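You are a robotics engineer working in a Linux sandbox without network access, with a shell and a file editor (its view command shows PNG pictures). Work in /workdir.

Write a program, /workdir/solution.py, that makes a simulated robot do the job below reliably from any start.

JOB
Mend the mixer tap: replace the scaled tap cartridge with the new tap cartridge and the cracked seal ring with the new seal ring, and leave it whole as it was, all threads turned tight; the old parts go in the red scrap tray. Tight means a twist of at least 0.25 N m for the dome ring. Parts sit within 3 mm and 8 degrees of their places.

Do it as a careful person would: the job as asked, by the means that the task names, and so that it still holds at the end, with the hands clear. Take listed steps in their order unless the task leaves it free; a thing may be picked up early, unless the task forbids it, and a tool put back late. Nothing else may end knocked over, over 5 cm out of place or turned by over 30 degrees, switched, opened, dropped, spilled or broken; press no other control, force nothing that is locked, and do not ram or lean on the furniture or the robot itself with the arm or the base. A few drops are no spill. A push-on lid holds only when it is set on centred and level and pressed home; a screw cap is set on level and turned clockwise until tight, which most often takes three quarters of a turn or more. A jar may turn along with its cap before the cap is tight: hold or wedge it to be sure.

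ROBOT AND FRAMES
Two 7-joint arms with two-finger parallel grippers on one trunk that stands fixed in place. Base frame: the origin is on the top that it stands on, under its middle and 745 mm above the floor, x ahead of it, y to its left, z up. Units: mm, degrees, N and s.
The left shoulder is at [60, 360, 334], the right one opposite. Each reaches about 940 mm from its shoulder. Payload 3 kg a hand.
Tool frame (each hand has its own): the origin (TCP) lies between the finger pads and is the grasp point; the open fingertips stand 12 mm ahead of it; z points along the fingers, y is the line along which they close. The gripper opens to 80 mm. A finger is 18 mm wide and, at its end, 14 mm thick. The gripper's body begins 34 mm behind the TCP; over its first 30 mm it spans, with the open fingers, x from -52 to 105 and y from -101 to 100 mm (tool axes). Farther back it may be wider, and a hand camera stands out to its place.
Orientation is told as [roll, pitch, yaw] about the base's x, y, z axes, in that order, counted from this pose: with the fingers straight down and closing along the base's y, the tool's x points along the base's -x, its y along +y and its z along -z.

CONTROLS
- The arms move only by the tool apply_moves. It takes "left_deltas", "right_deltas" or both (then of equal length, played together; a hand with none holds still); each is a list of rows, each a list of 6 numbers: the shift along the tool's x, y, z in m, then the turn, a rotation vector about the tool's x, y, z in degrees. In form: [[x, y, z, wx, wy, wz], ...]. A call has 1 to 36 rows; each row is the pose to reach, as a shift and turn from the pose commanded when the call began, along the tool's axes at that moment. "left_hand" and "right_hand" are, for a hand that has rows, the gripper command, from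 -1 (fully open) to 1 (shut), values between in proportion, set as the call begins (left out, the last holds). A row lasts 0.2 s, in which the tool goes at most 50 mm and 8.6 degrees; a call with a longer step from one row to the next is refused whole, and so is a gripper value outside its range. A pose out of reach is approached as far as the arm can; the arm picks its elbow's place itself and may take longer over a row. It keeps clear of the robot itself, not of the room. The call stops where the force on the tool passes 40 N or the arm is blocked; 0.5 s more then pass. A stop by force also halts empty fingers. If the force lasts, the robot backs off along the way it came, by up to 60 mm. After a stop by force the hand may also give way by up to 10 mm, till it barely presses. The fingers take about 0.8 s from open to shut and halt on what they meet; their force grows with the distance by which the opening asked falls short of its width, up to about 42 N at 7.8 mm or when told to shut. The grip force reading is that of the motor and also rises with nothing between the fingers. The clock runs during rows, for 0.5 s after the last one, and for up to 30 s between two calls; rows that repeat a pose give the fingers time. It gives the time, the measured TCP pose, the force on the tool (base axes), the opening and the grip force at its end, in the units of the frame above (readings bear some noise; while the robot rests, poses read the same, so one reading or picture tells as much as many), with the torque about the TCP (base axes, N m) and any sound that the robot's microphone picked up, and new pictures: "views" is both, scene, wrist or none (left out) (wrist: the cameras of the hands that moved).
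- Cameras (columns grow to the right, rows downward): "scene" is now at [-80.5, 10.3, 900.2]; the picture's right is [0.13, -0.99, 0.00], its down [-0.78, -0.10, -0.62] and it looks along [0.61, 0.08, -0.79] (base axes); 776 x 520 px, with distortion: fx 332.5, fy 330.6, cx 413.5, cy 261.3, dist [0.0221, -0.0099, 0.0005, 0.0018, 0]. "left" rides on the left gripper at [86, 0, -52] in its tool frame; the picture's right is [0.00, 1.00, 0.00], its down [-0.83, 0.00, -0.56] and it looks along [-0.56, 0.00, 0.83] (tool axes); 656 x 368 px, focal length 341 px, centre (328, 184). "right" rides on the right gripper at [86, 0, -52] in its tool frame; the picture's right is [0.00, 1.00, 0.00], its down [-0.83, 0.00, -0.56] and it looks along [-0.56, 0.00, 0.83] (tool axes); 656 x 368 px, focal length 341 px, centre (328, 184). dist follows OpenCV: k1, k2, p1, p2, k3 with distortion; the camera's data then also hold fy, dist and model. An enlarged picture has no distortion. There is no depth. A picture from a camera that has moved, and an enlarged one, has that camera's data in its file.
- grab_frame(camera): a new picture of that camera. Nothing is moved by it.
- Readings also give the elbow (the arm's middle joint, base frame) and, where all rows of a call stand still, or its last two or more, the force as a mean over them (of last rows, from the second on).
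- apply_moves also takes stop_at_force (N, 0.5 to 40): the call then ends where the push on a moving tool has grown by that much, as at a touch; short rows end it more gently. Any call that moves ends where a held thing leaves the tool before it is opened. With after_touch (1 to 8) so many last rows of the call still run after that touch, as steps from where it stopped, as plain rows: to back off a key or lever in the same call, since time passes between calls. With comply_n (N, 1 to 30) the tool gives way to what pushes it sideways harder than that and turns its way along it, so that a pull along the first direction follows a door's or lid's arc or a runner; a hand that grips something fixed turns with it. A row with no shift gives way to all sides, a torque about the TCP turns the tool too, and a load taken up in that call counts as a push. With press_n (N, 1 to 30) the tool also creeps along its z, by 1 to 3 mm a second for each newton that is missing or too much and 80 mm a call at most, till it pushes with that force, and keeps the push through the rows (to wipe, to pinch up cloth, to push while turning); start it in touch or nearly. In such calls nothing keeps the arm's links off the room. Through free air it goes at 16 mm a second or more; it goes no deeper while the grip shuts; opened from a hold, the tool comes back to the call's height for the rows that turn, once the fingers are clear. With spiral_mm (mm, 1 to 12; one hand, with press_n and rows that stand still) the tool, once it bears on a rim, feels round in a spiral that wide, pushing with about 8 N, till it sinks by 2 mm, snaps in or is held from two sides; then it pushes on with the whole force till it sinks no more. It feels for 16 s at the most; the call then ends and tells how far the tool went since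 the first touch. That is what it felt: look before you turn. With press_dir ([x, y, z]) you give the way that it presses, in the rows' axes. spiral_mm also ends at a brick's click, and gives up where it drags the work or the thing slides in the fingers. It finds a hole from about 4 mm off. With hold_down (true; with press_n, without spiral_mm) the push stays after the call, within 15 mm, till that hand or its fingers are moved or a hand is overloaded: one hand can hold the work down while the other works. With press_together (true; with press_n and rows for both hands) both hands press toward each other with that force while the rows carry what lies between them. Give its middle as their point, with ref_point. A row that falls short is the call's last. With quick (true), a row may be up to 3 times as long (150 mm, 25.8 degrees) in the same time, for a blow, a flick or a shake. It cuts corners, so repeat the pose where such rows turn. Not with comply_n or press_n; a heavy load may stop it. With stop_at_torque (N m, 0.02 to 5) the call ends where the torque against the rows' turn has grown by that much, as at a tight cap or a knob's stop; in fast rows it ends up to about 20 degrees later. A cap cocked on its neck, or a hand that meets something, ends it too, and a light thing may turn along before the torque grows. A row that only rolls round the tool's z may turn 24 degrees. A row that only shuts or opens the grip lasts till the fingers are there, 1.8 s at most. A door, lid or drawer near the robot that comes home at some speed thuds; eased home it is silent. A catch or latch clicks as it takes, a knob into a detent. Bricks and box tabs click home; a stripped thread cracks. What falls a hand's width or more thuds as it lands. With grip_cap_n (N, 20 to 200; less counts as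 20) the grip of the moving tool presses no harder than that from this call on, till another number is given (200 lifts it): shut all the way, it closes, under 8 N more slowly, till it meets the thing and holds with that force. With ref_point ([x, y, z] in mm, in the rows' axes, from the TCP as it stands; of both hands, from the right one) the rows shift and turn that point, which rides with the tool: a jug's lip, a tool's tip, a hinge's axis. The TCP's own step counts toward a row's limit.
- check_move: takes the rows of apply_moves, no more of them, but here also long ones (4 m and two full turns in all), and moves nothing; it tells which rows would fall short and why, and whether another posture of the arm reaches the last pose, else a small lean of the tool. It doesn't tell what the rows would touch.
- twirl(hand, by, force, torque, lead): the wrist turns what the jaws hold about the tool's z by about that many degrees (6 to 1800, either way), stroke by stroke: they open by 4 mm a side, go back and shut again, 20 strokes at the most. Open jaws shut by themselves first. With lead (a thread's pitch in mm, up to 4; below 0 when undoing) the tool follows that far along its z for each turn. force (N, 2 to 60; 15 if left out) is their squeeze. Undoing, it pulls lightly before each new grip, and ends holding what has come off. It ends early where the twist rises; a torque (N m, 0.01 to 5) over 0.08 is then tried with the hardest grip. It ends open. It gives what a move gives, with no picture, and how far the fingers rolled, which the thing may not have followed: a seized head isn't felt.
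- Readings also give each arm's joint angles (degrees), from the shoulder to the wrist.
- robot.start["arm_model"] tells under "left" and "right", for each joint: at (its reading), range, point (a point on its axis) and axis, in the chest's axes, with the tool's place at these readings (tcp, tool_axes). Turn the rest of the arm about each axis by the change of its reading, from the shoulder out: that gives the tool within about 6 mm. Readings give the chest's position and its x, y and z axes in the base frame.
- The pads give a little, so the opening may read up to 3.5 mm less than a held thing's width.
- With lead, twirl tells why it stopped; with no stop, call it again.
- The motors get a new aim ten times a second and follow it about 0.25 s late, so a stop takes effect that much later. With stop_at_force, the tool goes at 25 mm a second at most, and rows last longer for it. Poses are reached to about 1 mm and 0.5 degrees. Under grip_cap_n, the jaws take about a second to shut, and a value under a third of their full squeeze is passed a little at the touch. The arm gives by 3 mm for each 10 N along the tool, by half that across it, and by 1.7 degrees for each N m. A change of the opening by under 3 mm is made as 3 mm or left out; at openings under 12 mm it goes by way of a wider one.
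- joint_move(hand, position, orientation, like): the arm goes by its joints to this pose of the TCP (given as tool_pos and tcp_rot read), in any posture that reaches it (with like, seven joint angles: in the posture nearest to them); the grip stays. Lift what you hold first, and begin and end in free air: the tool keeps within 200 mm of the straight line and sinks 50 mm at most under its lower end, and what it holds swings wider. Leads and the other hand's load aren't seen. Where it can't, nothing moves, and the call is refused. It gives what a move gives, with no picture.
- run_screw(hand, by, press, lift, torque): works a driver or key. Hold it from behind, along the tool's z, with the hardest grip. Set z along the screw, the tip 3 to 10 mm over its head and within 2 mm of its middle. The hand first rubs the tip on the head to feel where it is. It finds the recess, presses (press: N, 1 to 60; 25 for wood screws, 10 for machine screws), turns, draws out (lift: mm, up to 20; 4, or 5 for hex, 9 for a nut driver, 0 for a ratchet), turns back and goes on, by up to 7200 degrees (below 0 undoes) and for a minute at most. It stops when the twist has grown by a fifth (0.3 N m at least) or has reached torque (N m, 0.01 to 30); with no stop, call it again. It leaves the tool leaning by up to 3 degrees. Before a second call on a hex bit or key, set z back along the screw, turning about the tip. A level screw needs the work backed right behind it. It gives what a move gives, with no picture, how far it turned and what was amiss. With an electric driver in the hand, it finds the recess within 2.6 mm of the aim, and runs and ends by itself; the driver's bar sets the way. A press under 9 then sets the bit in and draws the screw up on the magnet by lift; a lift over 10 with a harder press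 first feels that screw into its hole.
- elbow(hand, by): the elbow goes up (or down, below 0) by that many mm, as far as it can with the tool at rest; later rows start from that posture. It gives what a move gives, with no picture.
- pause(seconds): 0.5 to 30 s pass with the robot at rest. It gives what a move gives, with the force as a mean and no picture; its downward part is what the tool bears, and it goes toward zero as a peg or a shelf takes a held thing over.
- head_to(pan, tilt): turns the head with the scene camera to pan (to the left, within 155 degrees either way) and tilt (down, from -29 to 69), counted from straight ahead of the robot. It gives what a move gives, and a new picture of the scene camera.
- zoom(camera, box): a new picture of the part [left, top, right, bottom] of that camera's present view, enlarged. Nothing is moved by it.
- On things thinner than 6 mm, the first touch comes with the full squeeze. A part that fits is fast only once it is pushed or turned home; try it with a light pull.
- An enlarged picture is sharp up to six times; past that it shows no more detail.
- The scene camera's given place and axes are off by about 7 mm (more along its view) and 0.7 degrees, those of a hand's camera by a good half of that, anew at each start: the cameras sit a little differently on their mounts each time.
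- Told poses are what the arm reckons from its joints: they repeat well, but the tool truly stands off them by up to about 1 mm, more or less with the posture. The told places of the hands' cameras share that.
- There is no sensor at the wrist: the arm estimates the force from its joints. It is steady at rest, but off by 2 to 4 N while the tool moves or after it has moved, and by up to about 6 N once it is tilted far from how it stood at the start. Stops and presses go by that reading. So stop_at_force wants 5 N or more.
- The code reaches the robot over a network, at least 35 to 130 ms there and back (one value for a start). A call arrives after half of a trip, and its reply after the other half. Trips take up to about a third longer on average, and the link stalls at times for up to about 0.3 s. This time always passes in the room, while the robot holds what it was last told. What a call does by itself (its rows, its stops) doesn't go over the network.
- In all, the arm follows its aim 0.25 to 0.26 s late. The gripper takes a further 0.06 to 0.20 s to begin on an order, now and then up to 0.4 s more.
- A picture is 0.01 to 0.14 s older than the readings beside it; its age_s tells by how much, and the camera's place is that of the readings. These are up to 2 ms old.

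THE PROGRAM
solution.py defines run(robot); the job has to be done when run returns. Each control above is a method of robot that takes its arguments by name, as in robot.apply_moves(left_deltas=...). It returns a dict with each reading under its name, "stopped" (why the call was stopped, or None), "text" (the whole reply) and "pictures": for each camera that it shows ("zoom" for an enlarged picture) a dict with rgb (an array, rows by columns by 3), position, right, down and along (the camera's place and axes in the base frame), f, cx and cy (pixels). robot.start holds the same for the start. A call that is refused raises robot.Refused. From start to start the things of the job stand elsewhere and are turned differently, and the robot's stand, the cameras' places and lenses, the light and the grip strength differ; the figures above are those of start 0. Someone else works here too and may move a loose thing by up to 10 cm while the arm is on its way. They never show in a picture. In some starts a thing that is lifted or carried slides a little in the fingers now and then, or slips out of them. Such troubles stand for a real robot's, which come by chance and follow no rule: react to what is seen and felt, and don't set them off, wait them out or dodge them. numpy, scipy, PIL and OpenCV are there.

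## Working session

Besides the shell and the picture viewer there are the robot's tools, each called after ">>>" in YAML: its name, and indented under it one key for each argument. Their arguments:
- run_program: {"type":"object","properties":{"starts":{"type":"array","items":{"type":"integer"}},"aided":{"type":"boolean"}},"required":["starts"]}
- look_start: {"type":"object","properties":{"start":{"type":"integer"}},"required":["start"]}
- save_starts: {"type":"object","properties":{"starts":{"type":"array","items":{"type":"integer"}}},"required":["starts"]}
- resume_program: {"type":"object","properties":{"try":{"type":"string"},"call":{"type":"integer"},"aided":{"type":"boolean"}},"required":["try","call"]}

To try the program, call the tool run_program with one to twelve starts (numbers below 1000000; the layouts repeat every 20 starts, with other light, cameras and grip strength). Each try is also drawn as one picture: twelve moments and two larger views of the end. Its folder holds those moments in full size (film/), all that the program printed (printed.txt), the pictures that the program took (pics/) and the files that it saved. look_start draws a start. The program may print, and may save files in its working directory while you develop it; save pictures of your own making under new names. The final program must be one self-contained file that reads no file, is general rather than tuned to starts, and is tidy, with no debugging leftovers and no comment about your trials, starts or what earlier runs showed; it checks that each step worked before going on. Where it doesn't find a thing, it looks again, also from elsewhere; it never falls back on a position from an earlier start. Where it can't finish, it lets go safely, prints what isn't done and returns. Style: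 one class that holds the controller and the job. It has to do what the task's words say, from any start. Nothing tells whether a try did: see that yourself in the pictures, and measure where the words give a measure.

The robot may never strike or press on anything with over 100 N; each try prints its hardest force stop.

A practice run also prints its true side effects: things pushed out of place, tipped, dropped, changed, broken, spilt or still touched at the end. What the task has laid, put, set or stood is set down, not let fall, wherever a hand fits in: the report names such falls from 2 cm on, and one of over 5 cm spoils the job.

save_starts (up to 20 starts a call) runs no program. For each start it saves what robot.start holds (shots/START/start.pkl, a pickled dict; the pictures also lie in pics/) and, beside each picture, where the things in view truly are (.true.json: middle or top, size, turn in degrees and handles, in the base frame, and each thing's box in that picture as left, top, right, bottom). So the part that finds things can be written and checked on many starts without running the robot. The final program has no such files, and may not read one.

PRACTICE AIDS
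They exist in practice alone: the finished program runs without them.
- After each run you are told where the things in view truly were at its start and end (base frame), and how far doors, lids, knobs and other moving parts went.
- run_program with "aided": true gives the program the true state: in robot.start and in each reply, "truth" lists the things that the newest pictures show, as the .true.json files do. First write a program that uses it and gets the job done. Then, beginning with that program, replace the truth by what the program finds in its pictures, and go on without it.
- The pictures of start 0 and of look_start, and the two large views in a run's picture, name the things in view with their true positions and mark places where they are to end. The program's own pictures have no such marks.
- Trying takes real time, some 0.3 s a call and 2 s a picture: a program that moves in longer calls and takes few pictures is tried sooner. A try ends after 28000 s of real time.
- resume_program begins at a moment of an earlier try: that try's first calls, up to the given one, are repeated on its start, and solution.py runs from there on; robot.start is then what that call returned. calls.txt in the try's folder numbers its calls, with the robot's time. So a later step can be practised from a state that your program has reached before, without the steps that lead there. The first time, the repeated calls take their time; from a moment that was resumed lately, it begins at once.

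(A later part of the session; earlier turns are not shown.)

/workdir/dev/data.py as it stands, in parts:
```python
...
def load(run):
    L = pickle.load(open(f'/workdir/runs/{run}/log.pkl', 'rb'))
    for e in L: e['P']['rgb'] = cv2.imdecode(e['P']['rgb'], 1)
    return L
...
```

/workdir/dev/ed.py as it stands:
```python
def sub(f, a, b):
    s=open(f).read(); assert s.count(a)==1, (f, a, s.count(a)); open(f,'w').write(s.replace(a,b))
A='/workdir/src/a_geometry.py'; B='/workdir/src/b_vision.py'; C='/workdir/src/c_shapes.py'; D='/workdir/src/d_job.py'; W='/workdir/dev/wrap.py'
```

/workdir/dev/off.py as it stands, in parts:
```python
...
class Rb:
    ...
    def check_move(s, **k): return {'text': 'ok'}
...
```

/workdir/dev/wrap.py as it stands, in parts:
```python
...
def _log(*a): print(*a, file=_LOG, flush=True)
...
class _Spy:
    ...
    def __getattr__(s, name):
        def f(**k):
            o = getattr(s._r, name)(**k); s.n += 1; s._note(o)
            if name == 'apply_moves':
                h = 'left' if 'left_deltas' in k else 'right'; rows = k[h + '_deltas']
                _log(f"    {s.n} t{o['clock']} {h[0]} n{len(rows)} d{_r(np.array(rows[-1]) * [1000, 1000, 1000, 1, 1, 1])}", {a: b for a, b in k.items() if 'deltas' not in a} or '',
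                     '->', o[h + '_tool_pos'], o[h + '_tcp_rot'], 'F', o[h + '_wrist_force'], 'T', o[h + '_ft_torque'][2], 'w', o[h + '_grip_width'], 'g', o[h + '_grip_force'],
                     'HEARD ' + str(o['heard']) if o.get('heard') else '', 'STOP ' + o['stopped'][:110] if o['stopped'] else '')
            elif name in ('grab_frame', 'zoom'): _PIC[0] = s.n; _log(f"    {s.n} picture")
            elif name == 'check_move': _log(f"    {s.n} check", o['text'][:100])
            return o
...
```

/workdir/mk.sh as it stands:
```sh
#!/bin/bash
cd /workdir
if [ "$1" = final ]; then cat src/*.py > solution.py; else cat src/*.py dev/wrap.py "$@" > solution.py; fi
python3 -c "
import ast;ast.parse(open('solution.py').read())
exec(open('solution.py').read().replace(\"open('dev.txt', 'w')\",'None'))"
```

```bash
cd /workdir; sed -n '/# DROP/,$p' runs/046_start24/dev.txt | grep -v picture | cut -c1-210 | head -40
```

```text
# DROP lever at [431.0, 21.5, 144.7]
    31 t60.8 r n3 d[2.8, 42.7, -0.2, 0.0, 0.0, 8.5] {'right_hand': -0.3900000000000001} -> [402.9, -11.2, 159.6] [-0.4, -0.2, 126.5] F [0.6, -0.9, 0.2] T -0.08 w 56.2 g 0.1  
  !! put_down: DROP lever
  !! take_off: DROP lever
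# free_hand (call 31 t60.8)
    32 t61.6 r n1 d[0.0, 0.0, 0.0, 0.0, 0.0, 0.0] {'right_hand': -0.43999999999999995} -> [403.0, -11.0, 159.7] [-0.2, -0.1, 126.6] F [0.2, -1.0, 0.2] T -0.08 w 56.2 g 0.1  
    33 t62.6 r n2 d[-0.0, -0.0, -10.2, -0.0, 0.0, -0.0]  -> [402.6, -11.1, 170.5] [-0.2, -0.1, 126.6] F [0.3, -0.8, -0.8] T -0.11 w 56.2 g 0.0  
# take_off dome ring (call 33 t62.6)
    34 t64.4 r n6 d[-9.4, -42.4, -24.8, -0.2, 0.1, -24.3]  -> [431.4, 21.6, 195.3] [0.1, -0.2, 150.9] F [0.0, -2.4, -0.7] T 0.03 w 56.2 g 0.1  
    35 t65.4 r n1 d[0.0, 0.0, 0.0, 0.0, 0.0, 0.0] {'right_hand': -1.0} -> [431.5, 21.7, 195.3] [0.1, -0.2, 150.5] F [-0.1, -2.6, -0.2] T -0.04 w 80.0 g 0.0  
    37 t69.1 r n14 d[-0.1, -0.0, 30.1, 0.1, 0.0, 89.9]  -> [431.6, 21.9, 165.4] [-0.1, -0.1, 60.7] F [0.7, -1.2, -0.1] T 0.0 w 80.0 g 0.1  
  refit_tap [0.1s] p [431.0, 21.3, 0.0] yaw 45.1 tilt 0.0 | err [-0.1, 0.4, 0.0] true yaw 45.0 tilt 0 like 0.49
  spot [1.6s] dome ring: None like 
    39 t74.3 r n14 d[0.6, -0.1, -134.8, 0.0, 0.1, 105.0]  -> [430.4, 21.4, 300.0] [-0.1, -0.2, -44.3] F [0.9, -1.2, -0.4] T 0.05 w 80.0 g 0.0  
    41 t77.6 r n13 d[-0.2, 0.1, 0.0, -0.1, 0.0, -90.0]  -> [430.6, 21.1, 299.5] [0.0, -0.1, 46.1] F [0.0, -2.0, 0.1] T -0.12 w 80.0 g 0.1  
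    43 t80.7 r n12 d[-0.1, -0.1, -0.2, -0.0, 0.0, -89.9]  -> [430.6, 21.2, 300.1] [0.1, 0.0, 135.8] F [-1.3, -1.9, -1.0] T -0.03 w 80.0 g 0.2  
    45 t83.9 r n12 d[0.1, -0.1, 0.0, 0.0, 0.0, -90.0]  -> [430.8, 20.9, 299.8] [0.1, 0.2, -134.0] F [0.6, -1.3, -0.5] T 0.03 w 80.0 g 0.1  
  spot [3.1s] dome ring: p [427.1, 25.9, 49.6] yaw 0.5 tilt 177.9 | err [-3.6, 4.5, -60.4] true yaw 45.0 tilt 0 like [0.56, 0.11, 0.3, 0.24]
    47 t89.9 r n11 d[0.0, -0.1, 104.4, -0.0, -0.1, 75.1]  -> [431.4, 21.4, 195.2] [0.1, -0.1, 150.6] F [-0.9, -1.8, -0.9] T -0.18 w 80.0 g 0.0  
    49 t93.6 r n14 d[-0.1, 0.1, 39.9, 0.1, 0.0, 89.9]  -> [431.6, 21.3, 156.0] [0.2, -0.1, 60.6] F [-1.0, 0.2, 0.2] T 0.0 w 80.0 g 0.0  
  refit_tap [0.1s] p [430.8, 21.4, 0.0] yaw 45.0 tilt 0.0 | err [-0.3, 0.5, 0.0] true yaw 45.0 tilt 0 like 0.43
  spot [1.6s] dome ring: p [426.0, 24.9, 49.1] yaw 0.5 tilt 177.9 | err [-4.8, 3.5, -60.8] true yaw 45.0 tilt 0 like [0.52, 0.18]
# scrap old cartridge (call 50 t93.6)
    51 t96.9 r n5 d[-144.0, -116.7, -14.4, 0.1, 0.0, 6.1]  -> [604.0, 89.6, 170.4] [0.1, -0.1, 54.6] F [0.3, -1.8, 0.3] T -0.05 w 80.0 g 0.0  
    53 t100.3 r n13 d[0.0, 0.2, 0.1, -0.0, 0.1, -90.0]  -> [602.9, 90.0, 170.9] [0.0, 0.1, 144.9] F [0.7, -1.5, 0.8] T 0.04 w 80.0 g 0.1  
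  spot [0.1s] scrap tray: p [603.4, 89.9, 12.3] yaw 44.8 tilt 0.0 | err [0.4, -0.1, -0.2] true yaw 45.0 tilt 0 like [0.81, 0.82]
    55 t102.1 r n5 d[-101.2, 155.5, -26.3, 0.0, -0.0, -6.1]  -> [430.2, 21.8, 195.7] [-0.3, 0.1, 150.5] F [-0.1, -1.1, -1.1] T -0.17 w 80.0 g 0.0  
    57 t105.9 r n14 d[0.2, 0.0, 9.7, -0.1, 0.1, 89.9]  -> [430.8, 21.7, 186.9] [-0.1, 0.0, 60.6] F [-0.3, -1.5, -0.3] T -0.05 w 80.0 g 0.0  
  refit_tap [0.1s] p [431.0, 21.3, 0.0] yaw 45.1 tilt 0.0 | err [-0.1, 0.5, 0.0] true yaw 45.0 tilt 0 like 0.44
  spot [3.6s] old cartridge: None like 
    59 t113.1 r n14 d[0.1, -0.3, -113.3, -0.0, 0.0, 104.9]  -> [431.0, 21.4, 300.3] [0.1, -0.1, -44.5] F [0.7, -0.6, -0.2] T -0.2 w 80.0 g 0.0  
    61 t116.4 r n13 d[-0.0, -0.0, 0.1, -0.0, 0.1, -90.1]  -> [430.8, 21.5, 299.6] [0.2, 0.0, 46.2] F [-0.2, -0.8, 0.2] T -0.02 w 80.0 g 0.0  
    63 t119.5 r n12 d[-0.0, -0.1, -0.1, 0.1, 0.1, -89.9]  -> [430.7, 21.7, 300.0] [0.3, 0.1, 135.9] F [0.6, -1.9, 1.4] T -0.11 w 80.0 g 0.0  
    65 t122.7 r n12 d[0.2, 0.0, 0.0, 0.1, 0.1, -90.0]  -> [430.9, 21.3, 299.8] [-0.1, 0.1, -134.3] F [-1.0, -1.1, 0.2] T 0.14 w 80.0 g 0.1  
  spot [8.7s] old cartridge: None like 
    67 t132.9 r n4 d[140.0, 1.7, 0.0, -0.0, -0.0, 0.1]  -> [530.0, 120.3, 299.0] [-0.1, -0.2, -134.5] F [0.6, -2.1, -1.2] T -0.05 w 80.0 g 0.0  
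    69 t136.0 r n12 d[0.0, -0.1, -0.3, 0.0, 0.1, 90.0]  -> [529.8, 120.5, 300.2] [0.1, 0.2, 135.4] F [-0.8, -0.5, -1.1] T -0.11 w 80.0 g 0.1  
    71 t139.2 r n12 d[0.0, -0.0, 0.1, -0.0, -0.1, 89.9]  -> [530.1, 120.7, 300.4] [0.2, -0.1, 45.6] F [0.5, -2.2, -1.0] T 0.1 w 80.0 g 0.1  
    73 t142.4 r n12 d[0.1, -0.0, 0.1, 0.1, -0.0, 90.0]  -> [529.7, 120.3, 300.3] [0.0, -0.1, -44.4] F [-0.9, -2.0, -1.2] T 0.03 w 80.0 g 0.2  
  spot [9.8s] old cartridge: p [953.4, 226.1, 18.4] yaw -120.3 tilt 90.5 | err [550.7, 188.9, -78.4] true yaw 45.0 tilt 0 like [0.0, 0.0, 0.0, 0.41] tint -0.03
```

```bash
cd /workdir; sed -n '/# DROP old seal/,$p' runs/046_start22/dev.txt | grep -v 'picture' | cut -c1-175 | awk '/fell short/{c++} c<2' | tail -32
```

```text
    211 t342.4 r n11 d[-99.8, 155.6, -130.1, 0.1, -0.0, -81.0]  -> [431.6, 20.6, 301.1] [-0.1, 0.4, -134.4] F [1.7, 1.2, 0.1] T -0.06 w 79.9 g 0.1  
    213 t345.7 r n13 d[0.1, 0.3, 0.4, -0.1, -0.1, 90.0]  -> [432.7, 20.1, 300.0] [0.3, -0.2, 135.3] F [0.4, 0.4, 0.7] T -0.14 w 79.9 g 0.1  
    215 t348.7 r n12 d[-0.1, 0.1, 0.0, 0.1, -0.0, 89.9]  -> [432.8, 20.1, 299.9] [0.1, -0.1, 45.2] F [0.2, -0.2, -0.1] T -0.08 w 79.9 g 0.1  
    217 t351.8 r n12 d[0.1, 0.1, -0.0, 0.1, 0.0, 89.9]  -> [432.2, 20.4, 300.0] [-0.2, 0.1, -44.5] F [1.0, 0.5, 0.9] T -0.09 w 79.9 g 0.1  
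  spot [2.4s] old seal ring: p [426.6, 13.7, 27.0] yaw 0.0 tilt 0.0 | err [-155.4, -56.3, -21.0] true yaw 62.0 tilt 0 like [0.0, 0.38, 0.32, 0.3] tint -0.08
    219 t358.2 r n17 d[-0.2, 0.2, 200.0, -0.0, -0.1, -105.0]  -> [432.6, 19.5, 100.0] [-0.1, 0.3, 60.6] F [0.9, -0.1, 0.3] T 0.25 w 79.9 g 0.0  
    221 t362.5 r n18 d[-0.2, 0.2, -0.0, 0.1, -0.1, -90.0]  -> [432.6, 20.4, 99.4] [0.1, 0.0, 150.8] F [0.0, 1.4, 0.3] T 0.02 w 79.9 g 0.1  
  refit_tap [0.1s] p [432.0, 20.6, 0.0] yaw 45.2 tilt 0.0 | err [0.9, -0.2, 0.0] true yaw 45.0 tilt 0 like 0.44
  spot [0.9s] old seal ring: None like 
    223 t366.5 r n12 d[36.7, -134.9, -200.3, 0.0, 0.0, -74.9]  -> [529.9, 119.9, 300.4] [0.3, 0.0, -134.1] F [1.5, 0.1, -0.5] T -0.04 w 79.9 g 0.0  
    225 t369.7 r n13 d[0.2, 0.2, 0.1, 0.1, -0.1, 90.1]  -> [530.7, 119.6, 300.5] [-0.2, -0.2, 135.4] F [1.9, 0.1, -0.4] T -0.04 w 79.9 g 0.1  
    227 t372.8 r n12 d[-0.1, -0.1, 0.2, -0.0, 0.1, 89.9]  -> [530.2, 120.3, 299.8] [0.0, 0.0, 45.2] F [0.0, 1.9, -0.2] T -0.11 w 79.9 g 0.0  
    229 t375.8 r n12 d[-0.0, -0.2, -0.1, 0.0, 0.0, 89.9]  -> [530.5, 119.7, 300.5] [0.1, 0.0, -44.7] F [0.1, 0.9, 0.7] T -0.07 w 79.9 g 0.0  
  spot [2.2s] old seal ring: None like 
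    231 t380.0 r n7 d[1.2, -259.9, 0.0, 0.0, 0.0, -0.3]  -> [348.0, -65.0, 300.5] [0.1, -0.1, -44.0] F [1.9, 1.4, -1.3] T -0.05 w 79.9 g 0.1  
    233 t383.0 r n12 d[0.2, -0.0, 0.2, 0.0, 0.1, -89.9]  -> [348.2, -65.3, 299.5] [-0.1, 0.1, 46.1] F [0.1, -0.6, -0.1] T -0.03 w 79.9 g 0.1  
    235 t386.1 r n12 d[0.0, 0.4, -0.2, -0.0, -0.1, -89.9]  -> [347.9, -64.9, 300.0] [-0.1, 0.1, 136.2] F [0.9, 1.0, -0.4] T -0.11 w 79.9 g 0.1  
    237 t389.1 r n12 d[-0.2, 0.0, -0.0, -0.0, -0.1, -89.9]  -> [347.7, -65.0, 300.0] [-0.1, 0.0, -134.0] F [1.5, -0.7, -0.1] T 0.04 w 79.9 g 0.1  
  spot [2.4s] old seal ring: p [580.3, 68.0, 54.5] yaw 43.5 tilt 0.0 | err [-1.7, -2.0, 6.5] true yaw 62.0 tilt 0 like [0.37, 0.49, 0.0, 0.0] tint -0.10
    239 t394.6 r n11 d[257.3, 74.7, 184.7, -0.0, 0.0, 81.4]  -> [580.6, 67.0, 115.3] [0.2, -0.3, 144.1] F [0.2, 0.6, 0.5] T 0.02 w 79.9 g 0.0  
    241 t398.0 r n12 d[-0.3, -0.2, 0.0, 0.1, 0.0, 89.9]  -> [580.8, 67.8, 115.2] [0.0, -0.2, 54.3] F [0.7, -0.1, 0.6] T -0.06 w 79.9 g 0.1  
  spot [1.3s] old seal ring: None like 
  !! scrap: the old seal ring is not to be seen
# free_hand (call 242 t398.0)
    243 t401.0 r n6 d[-0.1, -0.0, -54.8, -0.0, -0.0, -0.0]  -> [580.7, 67.6, 170.0] [0.0, -0.2, 54.3] F [0.1, 1.0, -0.6] T -0.17 w 79.9 g 0.0  
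# scrap old seal ring (call 243 t401.0)
    244 t401.8 r n1 d[-31.2, -6.4, 0.1, -0.0, 0.1, -0.2]  -> [581.6, 67.8, 169.9] [0.0, -0.2, 54.3] F [0.0, 0.9, -0.2] T -0.15 w 79.9 g 0.1  
  !! scrap: the arm fell short
# free_hand (call 244 t401.8)
    245 t402.6 r n1 d[-0.0, -0.0, -0.0, -0.0, -0.0, -0.0]  -> [581.6, 67.7, 170.0] [0.0, -0.1, 54.3] F [-0.1, 1.0, -0.2] T -0.13 w 79.9 g 0.0  
# scrap old seal ring (call 245 t402.6)
    246 t403.3 r n1 d[-17.7, -3.2, 0.0, -0.0, 0.1, -0.2]  -> [581.6, 67.7, 170.0] [0.0, -0.1, 54.3] F [-0.1, 0.8, -0.2] T -0.13 w 79.9 g 0.0  
```

```bash
cd /workdir; sed -n '/# DROP/,$p' runs/046_start24/dev.txt | grep -v picture | cut -c1-170 | sed -n '41,56p'; tail -5 runs/046_start24/dev.txt | cut -c1-170;  tail -4 runs/046_start22/dev.txt | cut -c1-170
cat > solution.py <<'E'
def run(robot):
    print(robot.start["text"][:1500])
    print(robot.check_move(right_deltas=[[-0.031,-0.006,0,0,0,0]])["text"][:400])
    print(robot.apply_moves(right_deltas=[[-0.031,-0.006,0,0,0,0]])["text"][:700])
E
```

```text
    75 t156.4 r n17 d[-469.5, -436.6, -99.6, -0.0, 0.0, -44.4]  -> [561.9, -520.4, 399.6] [0.0, 0.1, 0.3] F [0.6, -0.7, -0.7] T -0.09 w 80.0 g 0.1  
    76 t160.7 l n14 d[131.4, -496.5, 100.5, -0.1, 0.1, -47.5]  -> [428.6, 24.6, 299.1] [0.1, 0.1, 47.6] F [-0.8, -1.5, -1.9] T -0.06 w 80.0 g 0.0  
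    78 t164.6 l n12 d[0.1, -1.3, -0.3, 0.0, -0.1, 90.0]  -> [429.0, 22.7, 299.9] [0.0, 0.1, -42.5] F [1.2, 2.4, 0.5] T -0.2 w 80.0 g 0.1  
    80 t167.8 l n12 d[-0.8, 0.3, -0.0, -0.0, -0.0, 89.9]  -> [429.7, 22.5, 299.8] [0.0, 0.1, -132.6] F [-0.8, 1.3, 0.7] T -0.15 w 80.0 g 0.1  
    82 t170.9 l n12 d[0.2, 0.6, -0.1, -0.0, -0.0, 89.9]  -> [430.0, 22.0, 299.6] [-0.2, 0.1, 137.5] F [1.4, -0.4, -1.8] T -0.22 w 80.0 g 0.1  
    84 t172.6 l n3 d[0.7, -0.2, 99.9, -0.1, -0.0, -0.1]  -> [430.6, 21.3, 200.4] [-0.2, 0.0, 137.8] F [0.1, 2.0, 0.3] T 0.13 w 80.0 g 0.1  
    86 t175.7 l n12 d[0.2, -0.3, 0.1, -0.1, -0.1, -90.0]  -> [431.5, 21.9, 199.7] [0.0, -0.3, -132.4] F [-0.4, 0.2, -2.0] T -0.04 w 80.0 g 0.1  
    88 t179.1 l n13 d[-0.1, 0.1, -0.1, -0.1, 0.1, -90.0]  -> [431.6, 21.4, 199.8] [0.2, 0.1, -42.1] F [0.5, -0.1, 0.3] T -0.14 w 80.0 g 0.1  
    90 t182.2 l n12 d[0.1, 0.0, -0.1, 0.1, 0.0, -89.9]  -> [431.9, 21.8, 200.6] [0.1, 0.0, 47.8] F [-0.9, 1.3, -3.1] T -0.09 w 80.0 g 0.1  
  calibrate [1.3s] p [431.0, 21.3, 0.0] yaw 45.1 tilt 0.0 | err [-0.1, 0.5, 0.0] true yaw 45.0 tilt 0 like 0.54 mount [-1.9, 3.2, 1.3]
    92 t186.1 l n12 d[-438.2, -162.2, 100.1, 0.0, -0.0, 41.6]  -> [846.5, 235.4, 99.4] [-0.1, 0.1, 5.8] F [-1.1, 0.2, 0.3] T -0.08 w 80.0 g 0.1  
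    94 t189.7 l n14 d[-0.0, 0.5, -0.2, -0.1, -0.0, 89.9]  -> [846.7, 235.9, 99.8] [0.0, 0.1, -84.0] F [1.6, 1.9, 0.4] T -0.06 w 80.0 g 0.1  
  spot [3.4s] old cartridge: p [959.8, 148.5, 15.9] yaw -147.5 tilt 90.4 | err [546.1, 99.9, -80.8] true yaw 45.0 tilt 0 like [0.33, 0.36] tint -0.05
    96 t194.8 l n4 d[-66.1, -21.0, -0.1, -0.0, -0.0, 5.0]  -> [832.8, 168.1, 99.6] [0.0, 0.1, -88.7] F [1.9, 1.4, -0.8] T -0.1 w 80.0 g 0.0  
    98 t198.3 l n14 d[0.2, -0.1, -0.1, 0.0, -0.0, -89.9]  -> [833.0, 168.6, 99.7] [-0.3, -0.1, 1.2] F [1.7, 2.2, 0.3] T -0.06 w 80.0 g 0.0  
  spot [3.4s] old cartridge: p [934.8, 69.6, 17.1] yaw -120.3 tilt 90.0 | err [532.1, 32.4, -79.4] true yaw 45.0 tilt 0 like [0.38, 0.18] tint -0.06
    123 t248.8 r n2 d[35.3, -17.8, 41.2, -0.2, -0.2, 12.1]  -> [537.7, 85.1, 239.7] [-0.6, 0.0, 164.7] F [-0.2, 0.0, -0.9] T 0.12 w 80.0 g 0.1  
  !! scrap: the arm fell short
# free_hand (call 123 t248.8)
    124 t249.7 r n1 d[-0.0, -0.0, -0.0, -0.0, -0.0, -0.0]  -> [537.8, 85.0, 239.5] [-0.6, 0.0, 164.7] F [-0.2, 0.0, -0.8] T 0.13 w 80.0 g 0.1  
    125 t254.5 r n21 d[239.7, 556.6, -193.3, -0.1, 0.5, 156.2]  -> [620.4, -515.9, 429.9] [-0.1, -0.3, 8.5] F [-0.4, 0.0, 0.5] T 0.18 w 80.0 g 0.0  
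  !! scrap: the arm fell short
# free_hand (call 248 t404.8)
    249 t405.6 r n1 d[0.0, 0.0, -0.0, -0.0, -0.0, -0.0]  -> [581.6, 67.7, 170.0] [0.0, -0.1, 54.3] F [-0.1, 0.8, -0.2] T -0.13 w 79.9 g 0.0  
    250 t410.4 r n17 d[503.2, -322.1, -230.5, 0.0, 0.1, 54.4]  -> [549.5, -528.4, 399.6] [-0.1, -0.2, -0.3] F [1.2, 1.0, -0.4] T -0.12 w 79.9 g 0.2  
```

>>> resume_program:
  try: "046_start22"
  call: 244
  aided: true

```text
start 22: the program ran to its end; ended at 403 s after 2 calls; force stops 0; side effects: none; picture: runs/047_start22/film.png
truly, at the start (base frame, mm): tap cartridge middle [508.0, 147.0, 46.0], turned 19.0 degrees; seal ring middle [541.0, 202.0, 23.0], turned 45.0 degrees; dome ring middle [431.0, 21.0, 98.0], turned 45.0 degrees; tap lever middle [454.0, -2.0, 131.0], turned 45.0 degrees; red scrap tray top [603.0, 90.0, 16.0], turned 45.0 degrees; scrap tray middle [603.0, 90.0, 25.0], turned 45.0 degrees; mixer tap leaflet middle [248.0, 187.0, 133.0], turned 43.0 degrees; tap body middle [450.0, 2.0, 54.0], turned 45.0 degrees; mixer tap board middle [442.0, 11.0, 11.0], turned 45.0 degrees
truly, at the end (base frame, mm): tap cartridge middle [447.0, 148.0, 46.0], turned 12.0 degrees; seal ring middle [541.0, 201.0, 23.0], turned 45.0 degrees; dome ring middle [190.0, -38.0, 17.0], turned -163.0 degrees; tap lever middle [341.0, -123.0, 28.0], turned 15.0 degrees; scaled tap cartridge middle [583.0, 69.0, 50.0], turned 62.0 degrees; cracked seal ring middle [582.0, 70.0, 51.0], turned 62.0 degrees; red scrap tray top [603.0, 90.0, 16.0], turned 45.0 degrees; scrap tray middle [603.0, 90.0, 25.0], turned 45.0 degrees; tap body middle [450.0, 2.0, 54.0], turned 45.0 degrees; mixer tap board middle [442.0, 11.0, 11.0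], turned 45.0 degrees; mixer tap leaflet middle [248.0, 187.0, 133.0], turned 43.0 degrees; blue pyjama top middle [350.0, 582.0, 39.0], its own corners (two of the hem, then the upper outer ends) [[538.0, 566.0, 2.0], [334.0, 769.0, 2.0], [316.0, 647.0, 47.0], [410.0, 546.0, 47.0]], the middle of its top edge [420.0, 654.0, 47.0], 43% lying open
clock: 401.8
left_tool_pos: [559.9, 520.2, 399.8]
left_tcp_rot: [0.0, 0.0, 0.0]
left_wrist_force: [-0.1, -0.6, 0.9]
left_ft_torque: [0.03, 0.14, 0.07]
left_grip_width: 79.9
left_grip_force: 0.1
left_joint angles: [-4.8, -6.5, -12.4, 115.8, -1.5, 70.5, -16.6]
left_elbow: [102.9, 381.0, 657.0]
right_tool_pos: [581.5, 67.9, 170.0]
right_tcp_rot: [0.0, -0.2, 54.3]
right_wrist_force: [0.0, 0.9, -0.2]
right_ft_torque: [0.12, -0.02, -0.15]
right_grip_width: 79.9
right_grip_force: 0.0
right_joint angles: [163.6, -82.0, -91.4, 92.1, -82.1, 88.2, 21.2]
right_elbow: [384.1, -368.9, 376.1]
right hand out of reach, approached as far as the arm can: row 1 (row 1: joint 1 at its end (1 is at the shoulder); short by 31.0 mm and 0.0 degrees)
right joints allow a turn about the tool's z of: [90.0, -230.0]
chest position: [-0.1, -0.0, 334.2]
chest axes: [[1.0, 0.0, 0.0], [0.0, 1.0, 0.0], [0.0, 0.0, 1.0]]
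head pan, tilt: [0.8, 55.2]
right hand would fall short: row 1 (row 1: joint 1 at its end (1 is at the shoulder); short by 32.0 mm and 0.0 degrees; another posture of the arm reaches the last pose)
clock: 402.6
left_tool_pos: [559.9, 520.2, 399.8]
left_tcp_rot: [0.0, 0.0, 0.0]
left_wrist_force: [-0.1, -0.7, 0.9]
left_ft_torque: [0.01, 0.12, 0.07]
left_grip_width: 79.9
left_grip_force: 0.0
left_joint angles: [-4.8, -6.5, -12.4, 115.8, -1.5, 70.5, -16.6]
left_elbow: [102.9, 381.0, 657.0]
right_tool_pos: [581.5, 67.8, 170.1]
right_tcp_rot: [0.0, -0.1, 54.3]
right_wrist_force: [0.0, 1.0, -0.3]
right_ft_torque: [0.13, -0.01, -0.13]
right_grip_width: 79.9
right_grip_force: 0.1
right_joint angles: [163.6, -81.9, -91.4, 92.1, -82.1, 88.2, 21.2]
right_elbow: [384.1, -368.9, 376.1]
right hand out of reach, approached as far as the arm can: row 1 (row 1: joint 1 at its end (1 is at the shoulder);
```

```bash
cd /workdir/dev; python3 - <<'E'
from ed import *
sub(W, "'g', o[h + '_grip_force'],", "'g', o[h + '_grip_force'], 'J', [round(x) for x in o[h + '_joint angles']], 'E', round(o[h + '_elbow'][2]),")
sub(W, "            elif name == 'check_move':", "            elif name in ('elbow', 'joint_move'): _log(f\"    {s.n} {name}\", k, '->', o[k['hand'] + '_tool_pos'], 'J', [round(x) for x in o[k['hand'] + '_joint angles']], 'E', round(o[k['hand'] + '_elbow'][2]))\n            elif name == 'check_move':")
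sub(W, "'STOP ' + o['stopped'][:110] if o['stopped'] else '')", "'STOP ' + o['stopped'][:110] if o['stopped'] else '', 'SHORT' if 'out of reach' in o['text'] else '')")
E
cd ..; ./mk.sh; python3 - <<'E'
import pickle,glob
s=pickle.load(open(sorted(glob.glob('/workdir/shots/*/start.pkl'))[0],'rb'))
for h in ('right','left'):
    m=s['arm_model'][h]
    print(h,[ (j['at'],j['range']) for j in m['joints']] if 'joints' in m else m)
E
```

```text
right {'at': [16.62, 11.11, 5.84, 108.03, -1.27, 61.03, 23.02], 'range': [[-164.0, 164.0], [-99.0, 99.0], [-164.0, 164.0], [6.0, 174.0], [-164.0, 164.0], [-33.0, 179.0], [-209.0, 119.0]], 'point': [[60.0, -360.0, 0.0], [60.0, -360.0, 0.0], [118.4, -342.6, 310.1], [193.1, -311.5, 294.3], [539.7, -166.5, 179.7], [539.7, -166.5, 179.7], [620.5, -132.2, 72.6]], 'axis': [[0.0, 0.0, 1.0], [-0.2861, 0.9582, 0.0], [0.1847, 0.0551, 0.9813], [-0.3803, 0.9246, 0.0196], [0.8045, 0.3412, -0.4861], [-0.3903, 0.9207, 0.0002], [-0.0019, -0.0005, -1.0]], 'slides': [False, False, False, False, False, False, False], 'tcp': [620.3, -132.3, -27.4], 'tool_axes': [[-1.0, 0.0007, 0.0019], [0.0007, 1.0, -0.0005], [-0.0019, -0.0005, -1.0]]}
left {'at': [-1.01, -24.65, 4.53, 138.82, 2.04, 65.75, 2.26], 'range': [[-164.0, 164.0], [-99.0, 99.0], [-164.0, 164.0], [6.0, 174.0], [-164.0, 164.0], [-33.0, 179.0], [-209.0, 119.0]], 'point': [[60.0, 360.0, 0.0], [60.0, 360.0, 0.0], [-71.8, 357.7, 287.2], [3.1, 352.5, 321.5], [386.7, 334.4, 239.2], [386.7, 334.4, 239.2], [474.7, 331.0, 132.3]], 'axis': [[0.0, 0.0, -1.0], [-0.0177, 0.9998, 0.0], [0.4171, 0.0074, -0.9089], [0.0541, 0.998, 0.0329], [-0.9113, 0.0359, 0.4102], [0.0395, 0.9992, 0.0005], [-0.0005, -0.0004, 1.0]], 'slides': [False, False, False, False, False, False, False], 'tcp': [474.7, 331.0, 32.3], 'tool_axes':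 [[-1.0, 0.0002, -0.0005], [0.0002, 1.0, 0.0004], [0.0005, 0.0004, -1.0]]}
```

>>> run_program:
  starts: [22]
  aided: true

```text
start 22: the program ran to its end; ended at 489 s after 304 calls; force stops 0; side effects: none; picture: runs/048_start22/film.png
truly, at the start (base frame, mm): tap cartridge middle [508.0, 147.0, 46.0], turned 19.0 degrees; seal ring middle [541.0, 202.0, 23.0], turned 45.0 degrees; dome ring middle [431.0, 21.0, 98.0], turned 45.0 degrees; tap lever middle [454.0, -2.0, 131.0], turned 45.0 degrees; red scrap tray top [603.0, 90.0, 16.0], turned 45.0 degrees; scrap tray middle [603.0, 90.0, 25.0], turned 45.0 degrees; mixer tap leaflet middle [248.0, 187.0, 133.0], turned 43.0 degrees; tap body middle [450.0, 2.0, 54.0], turned 45.0 degrees; mixer tap board middle [442.0, 11.0, 11.0], turned 45.0 degrees
truly, at the end (base frame, mm): tap cartridge middle [433.0, 20.0, 98.0], turned 44.0 degrees; seal ring middle [432.0, 21.0, 99.0], turned 29.0 degrees; dome ring middle [432.0, 21.0, 98.0], turned 153.0 degrees; tap lever middle [455.0, -3.0, 131.0], turned 44.0 degrees; scaled tap cartridge middle [577.0, 61.0, 50.0], turned 45.0 degrees; cracked seal ring middle [631.0, 116.0, 19.0], turned 149.0 degrees; red scrap tray top [604.0, 90.0, 16.0], turned 45.0 degrees; blue pyjama top middle [350.0, 582.0, 39.0], its own corners (two of the hem, then the upper outer ends) [[538.0, 566.0, 2.0], [334.0, 769.0, 2.0], [316.0, 647.0, 47.0], [410.0, 546.0, 47.0]], the middle of its top edge [420.0, 654.0, 47.0], 43% lying open
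The tap is mended.
```

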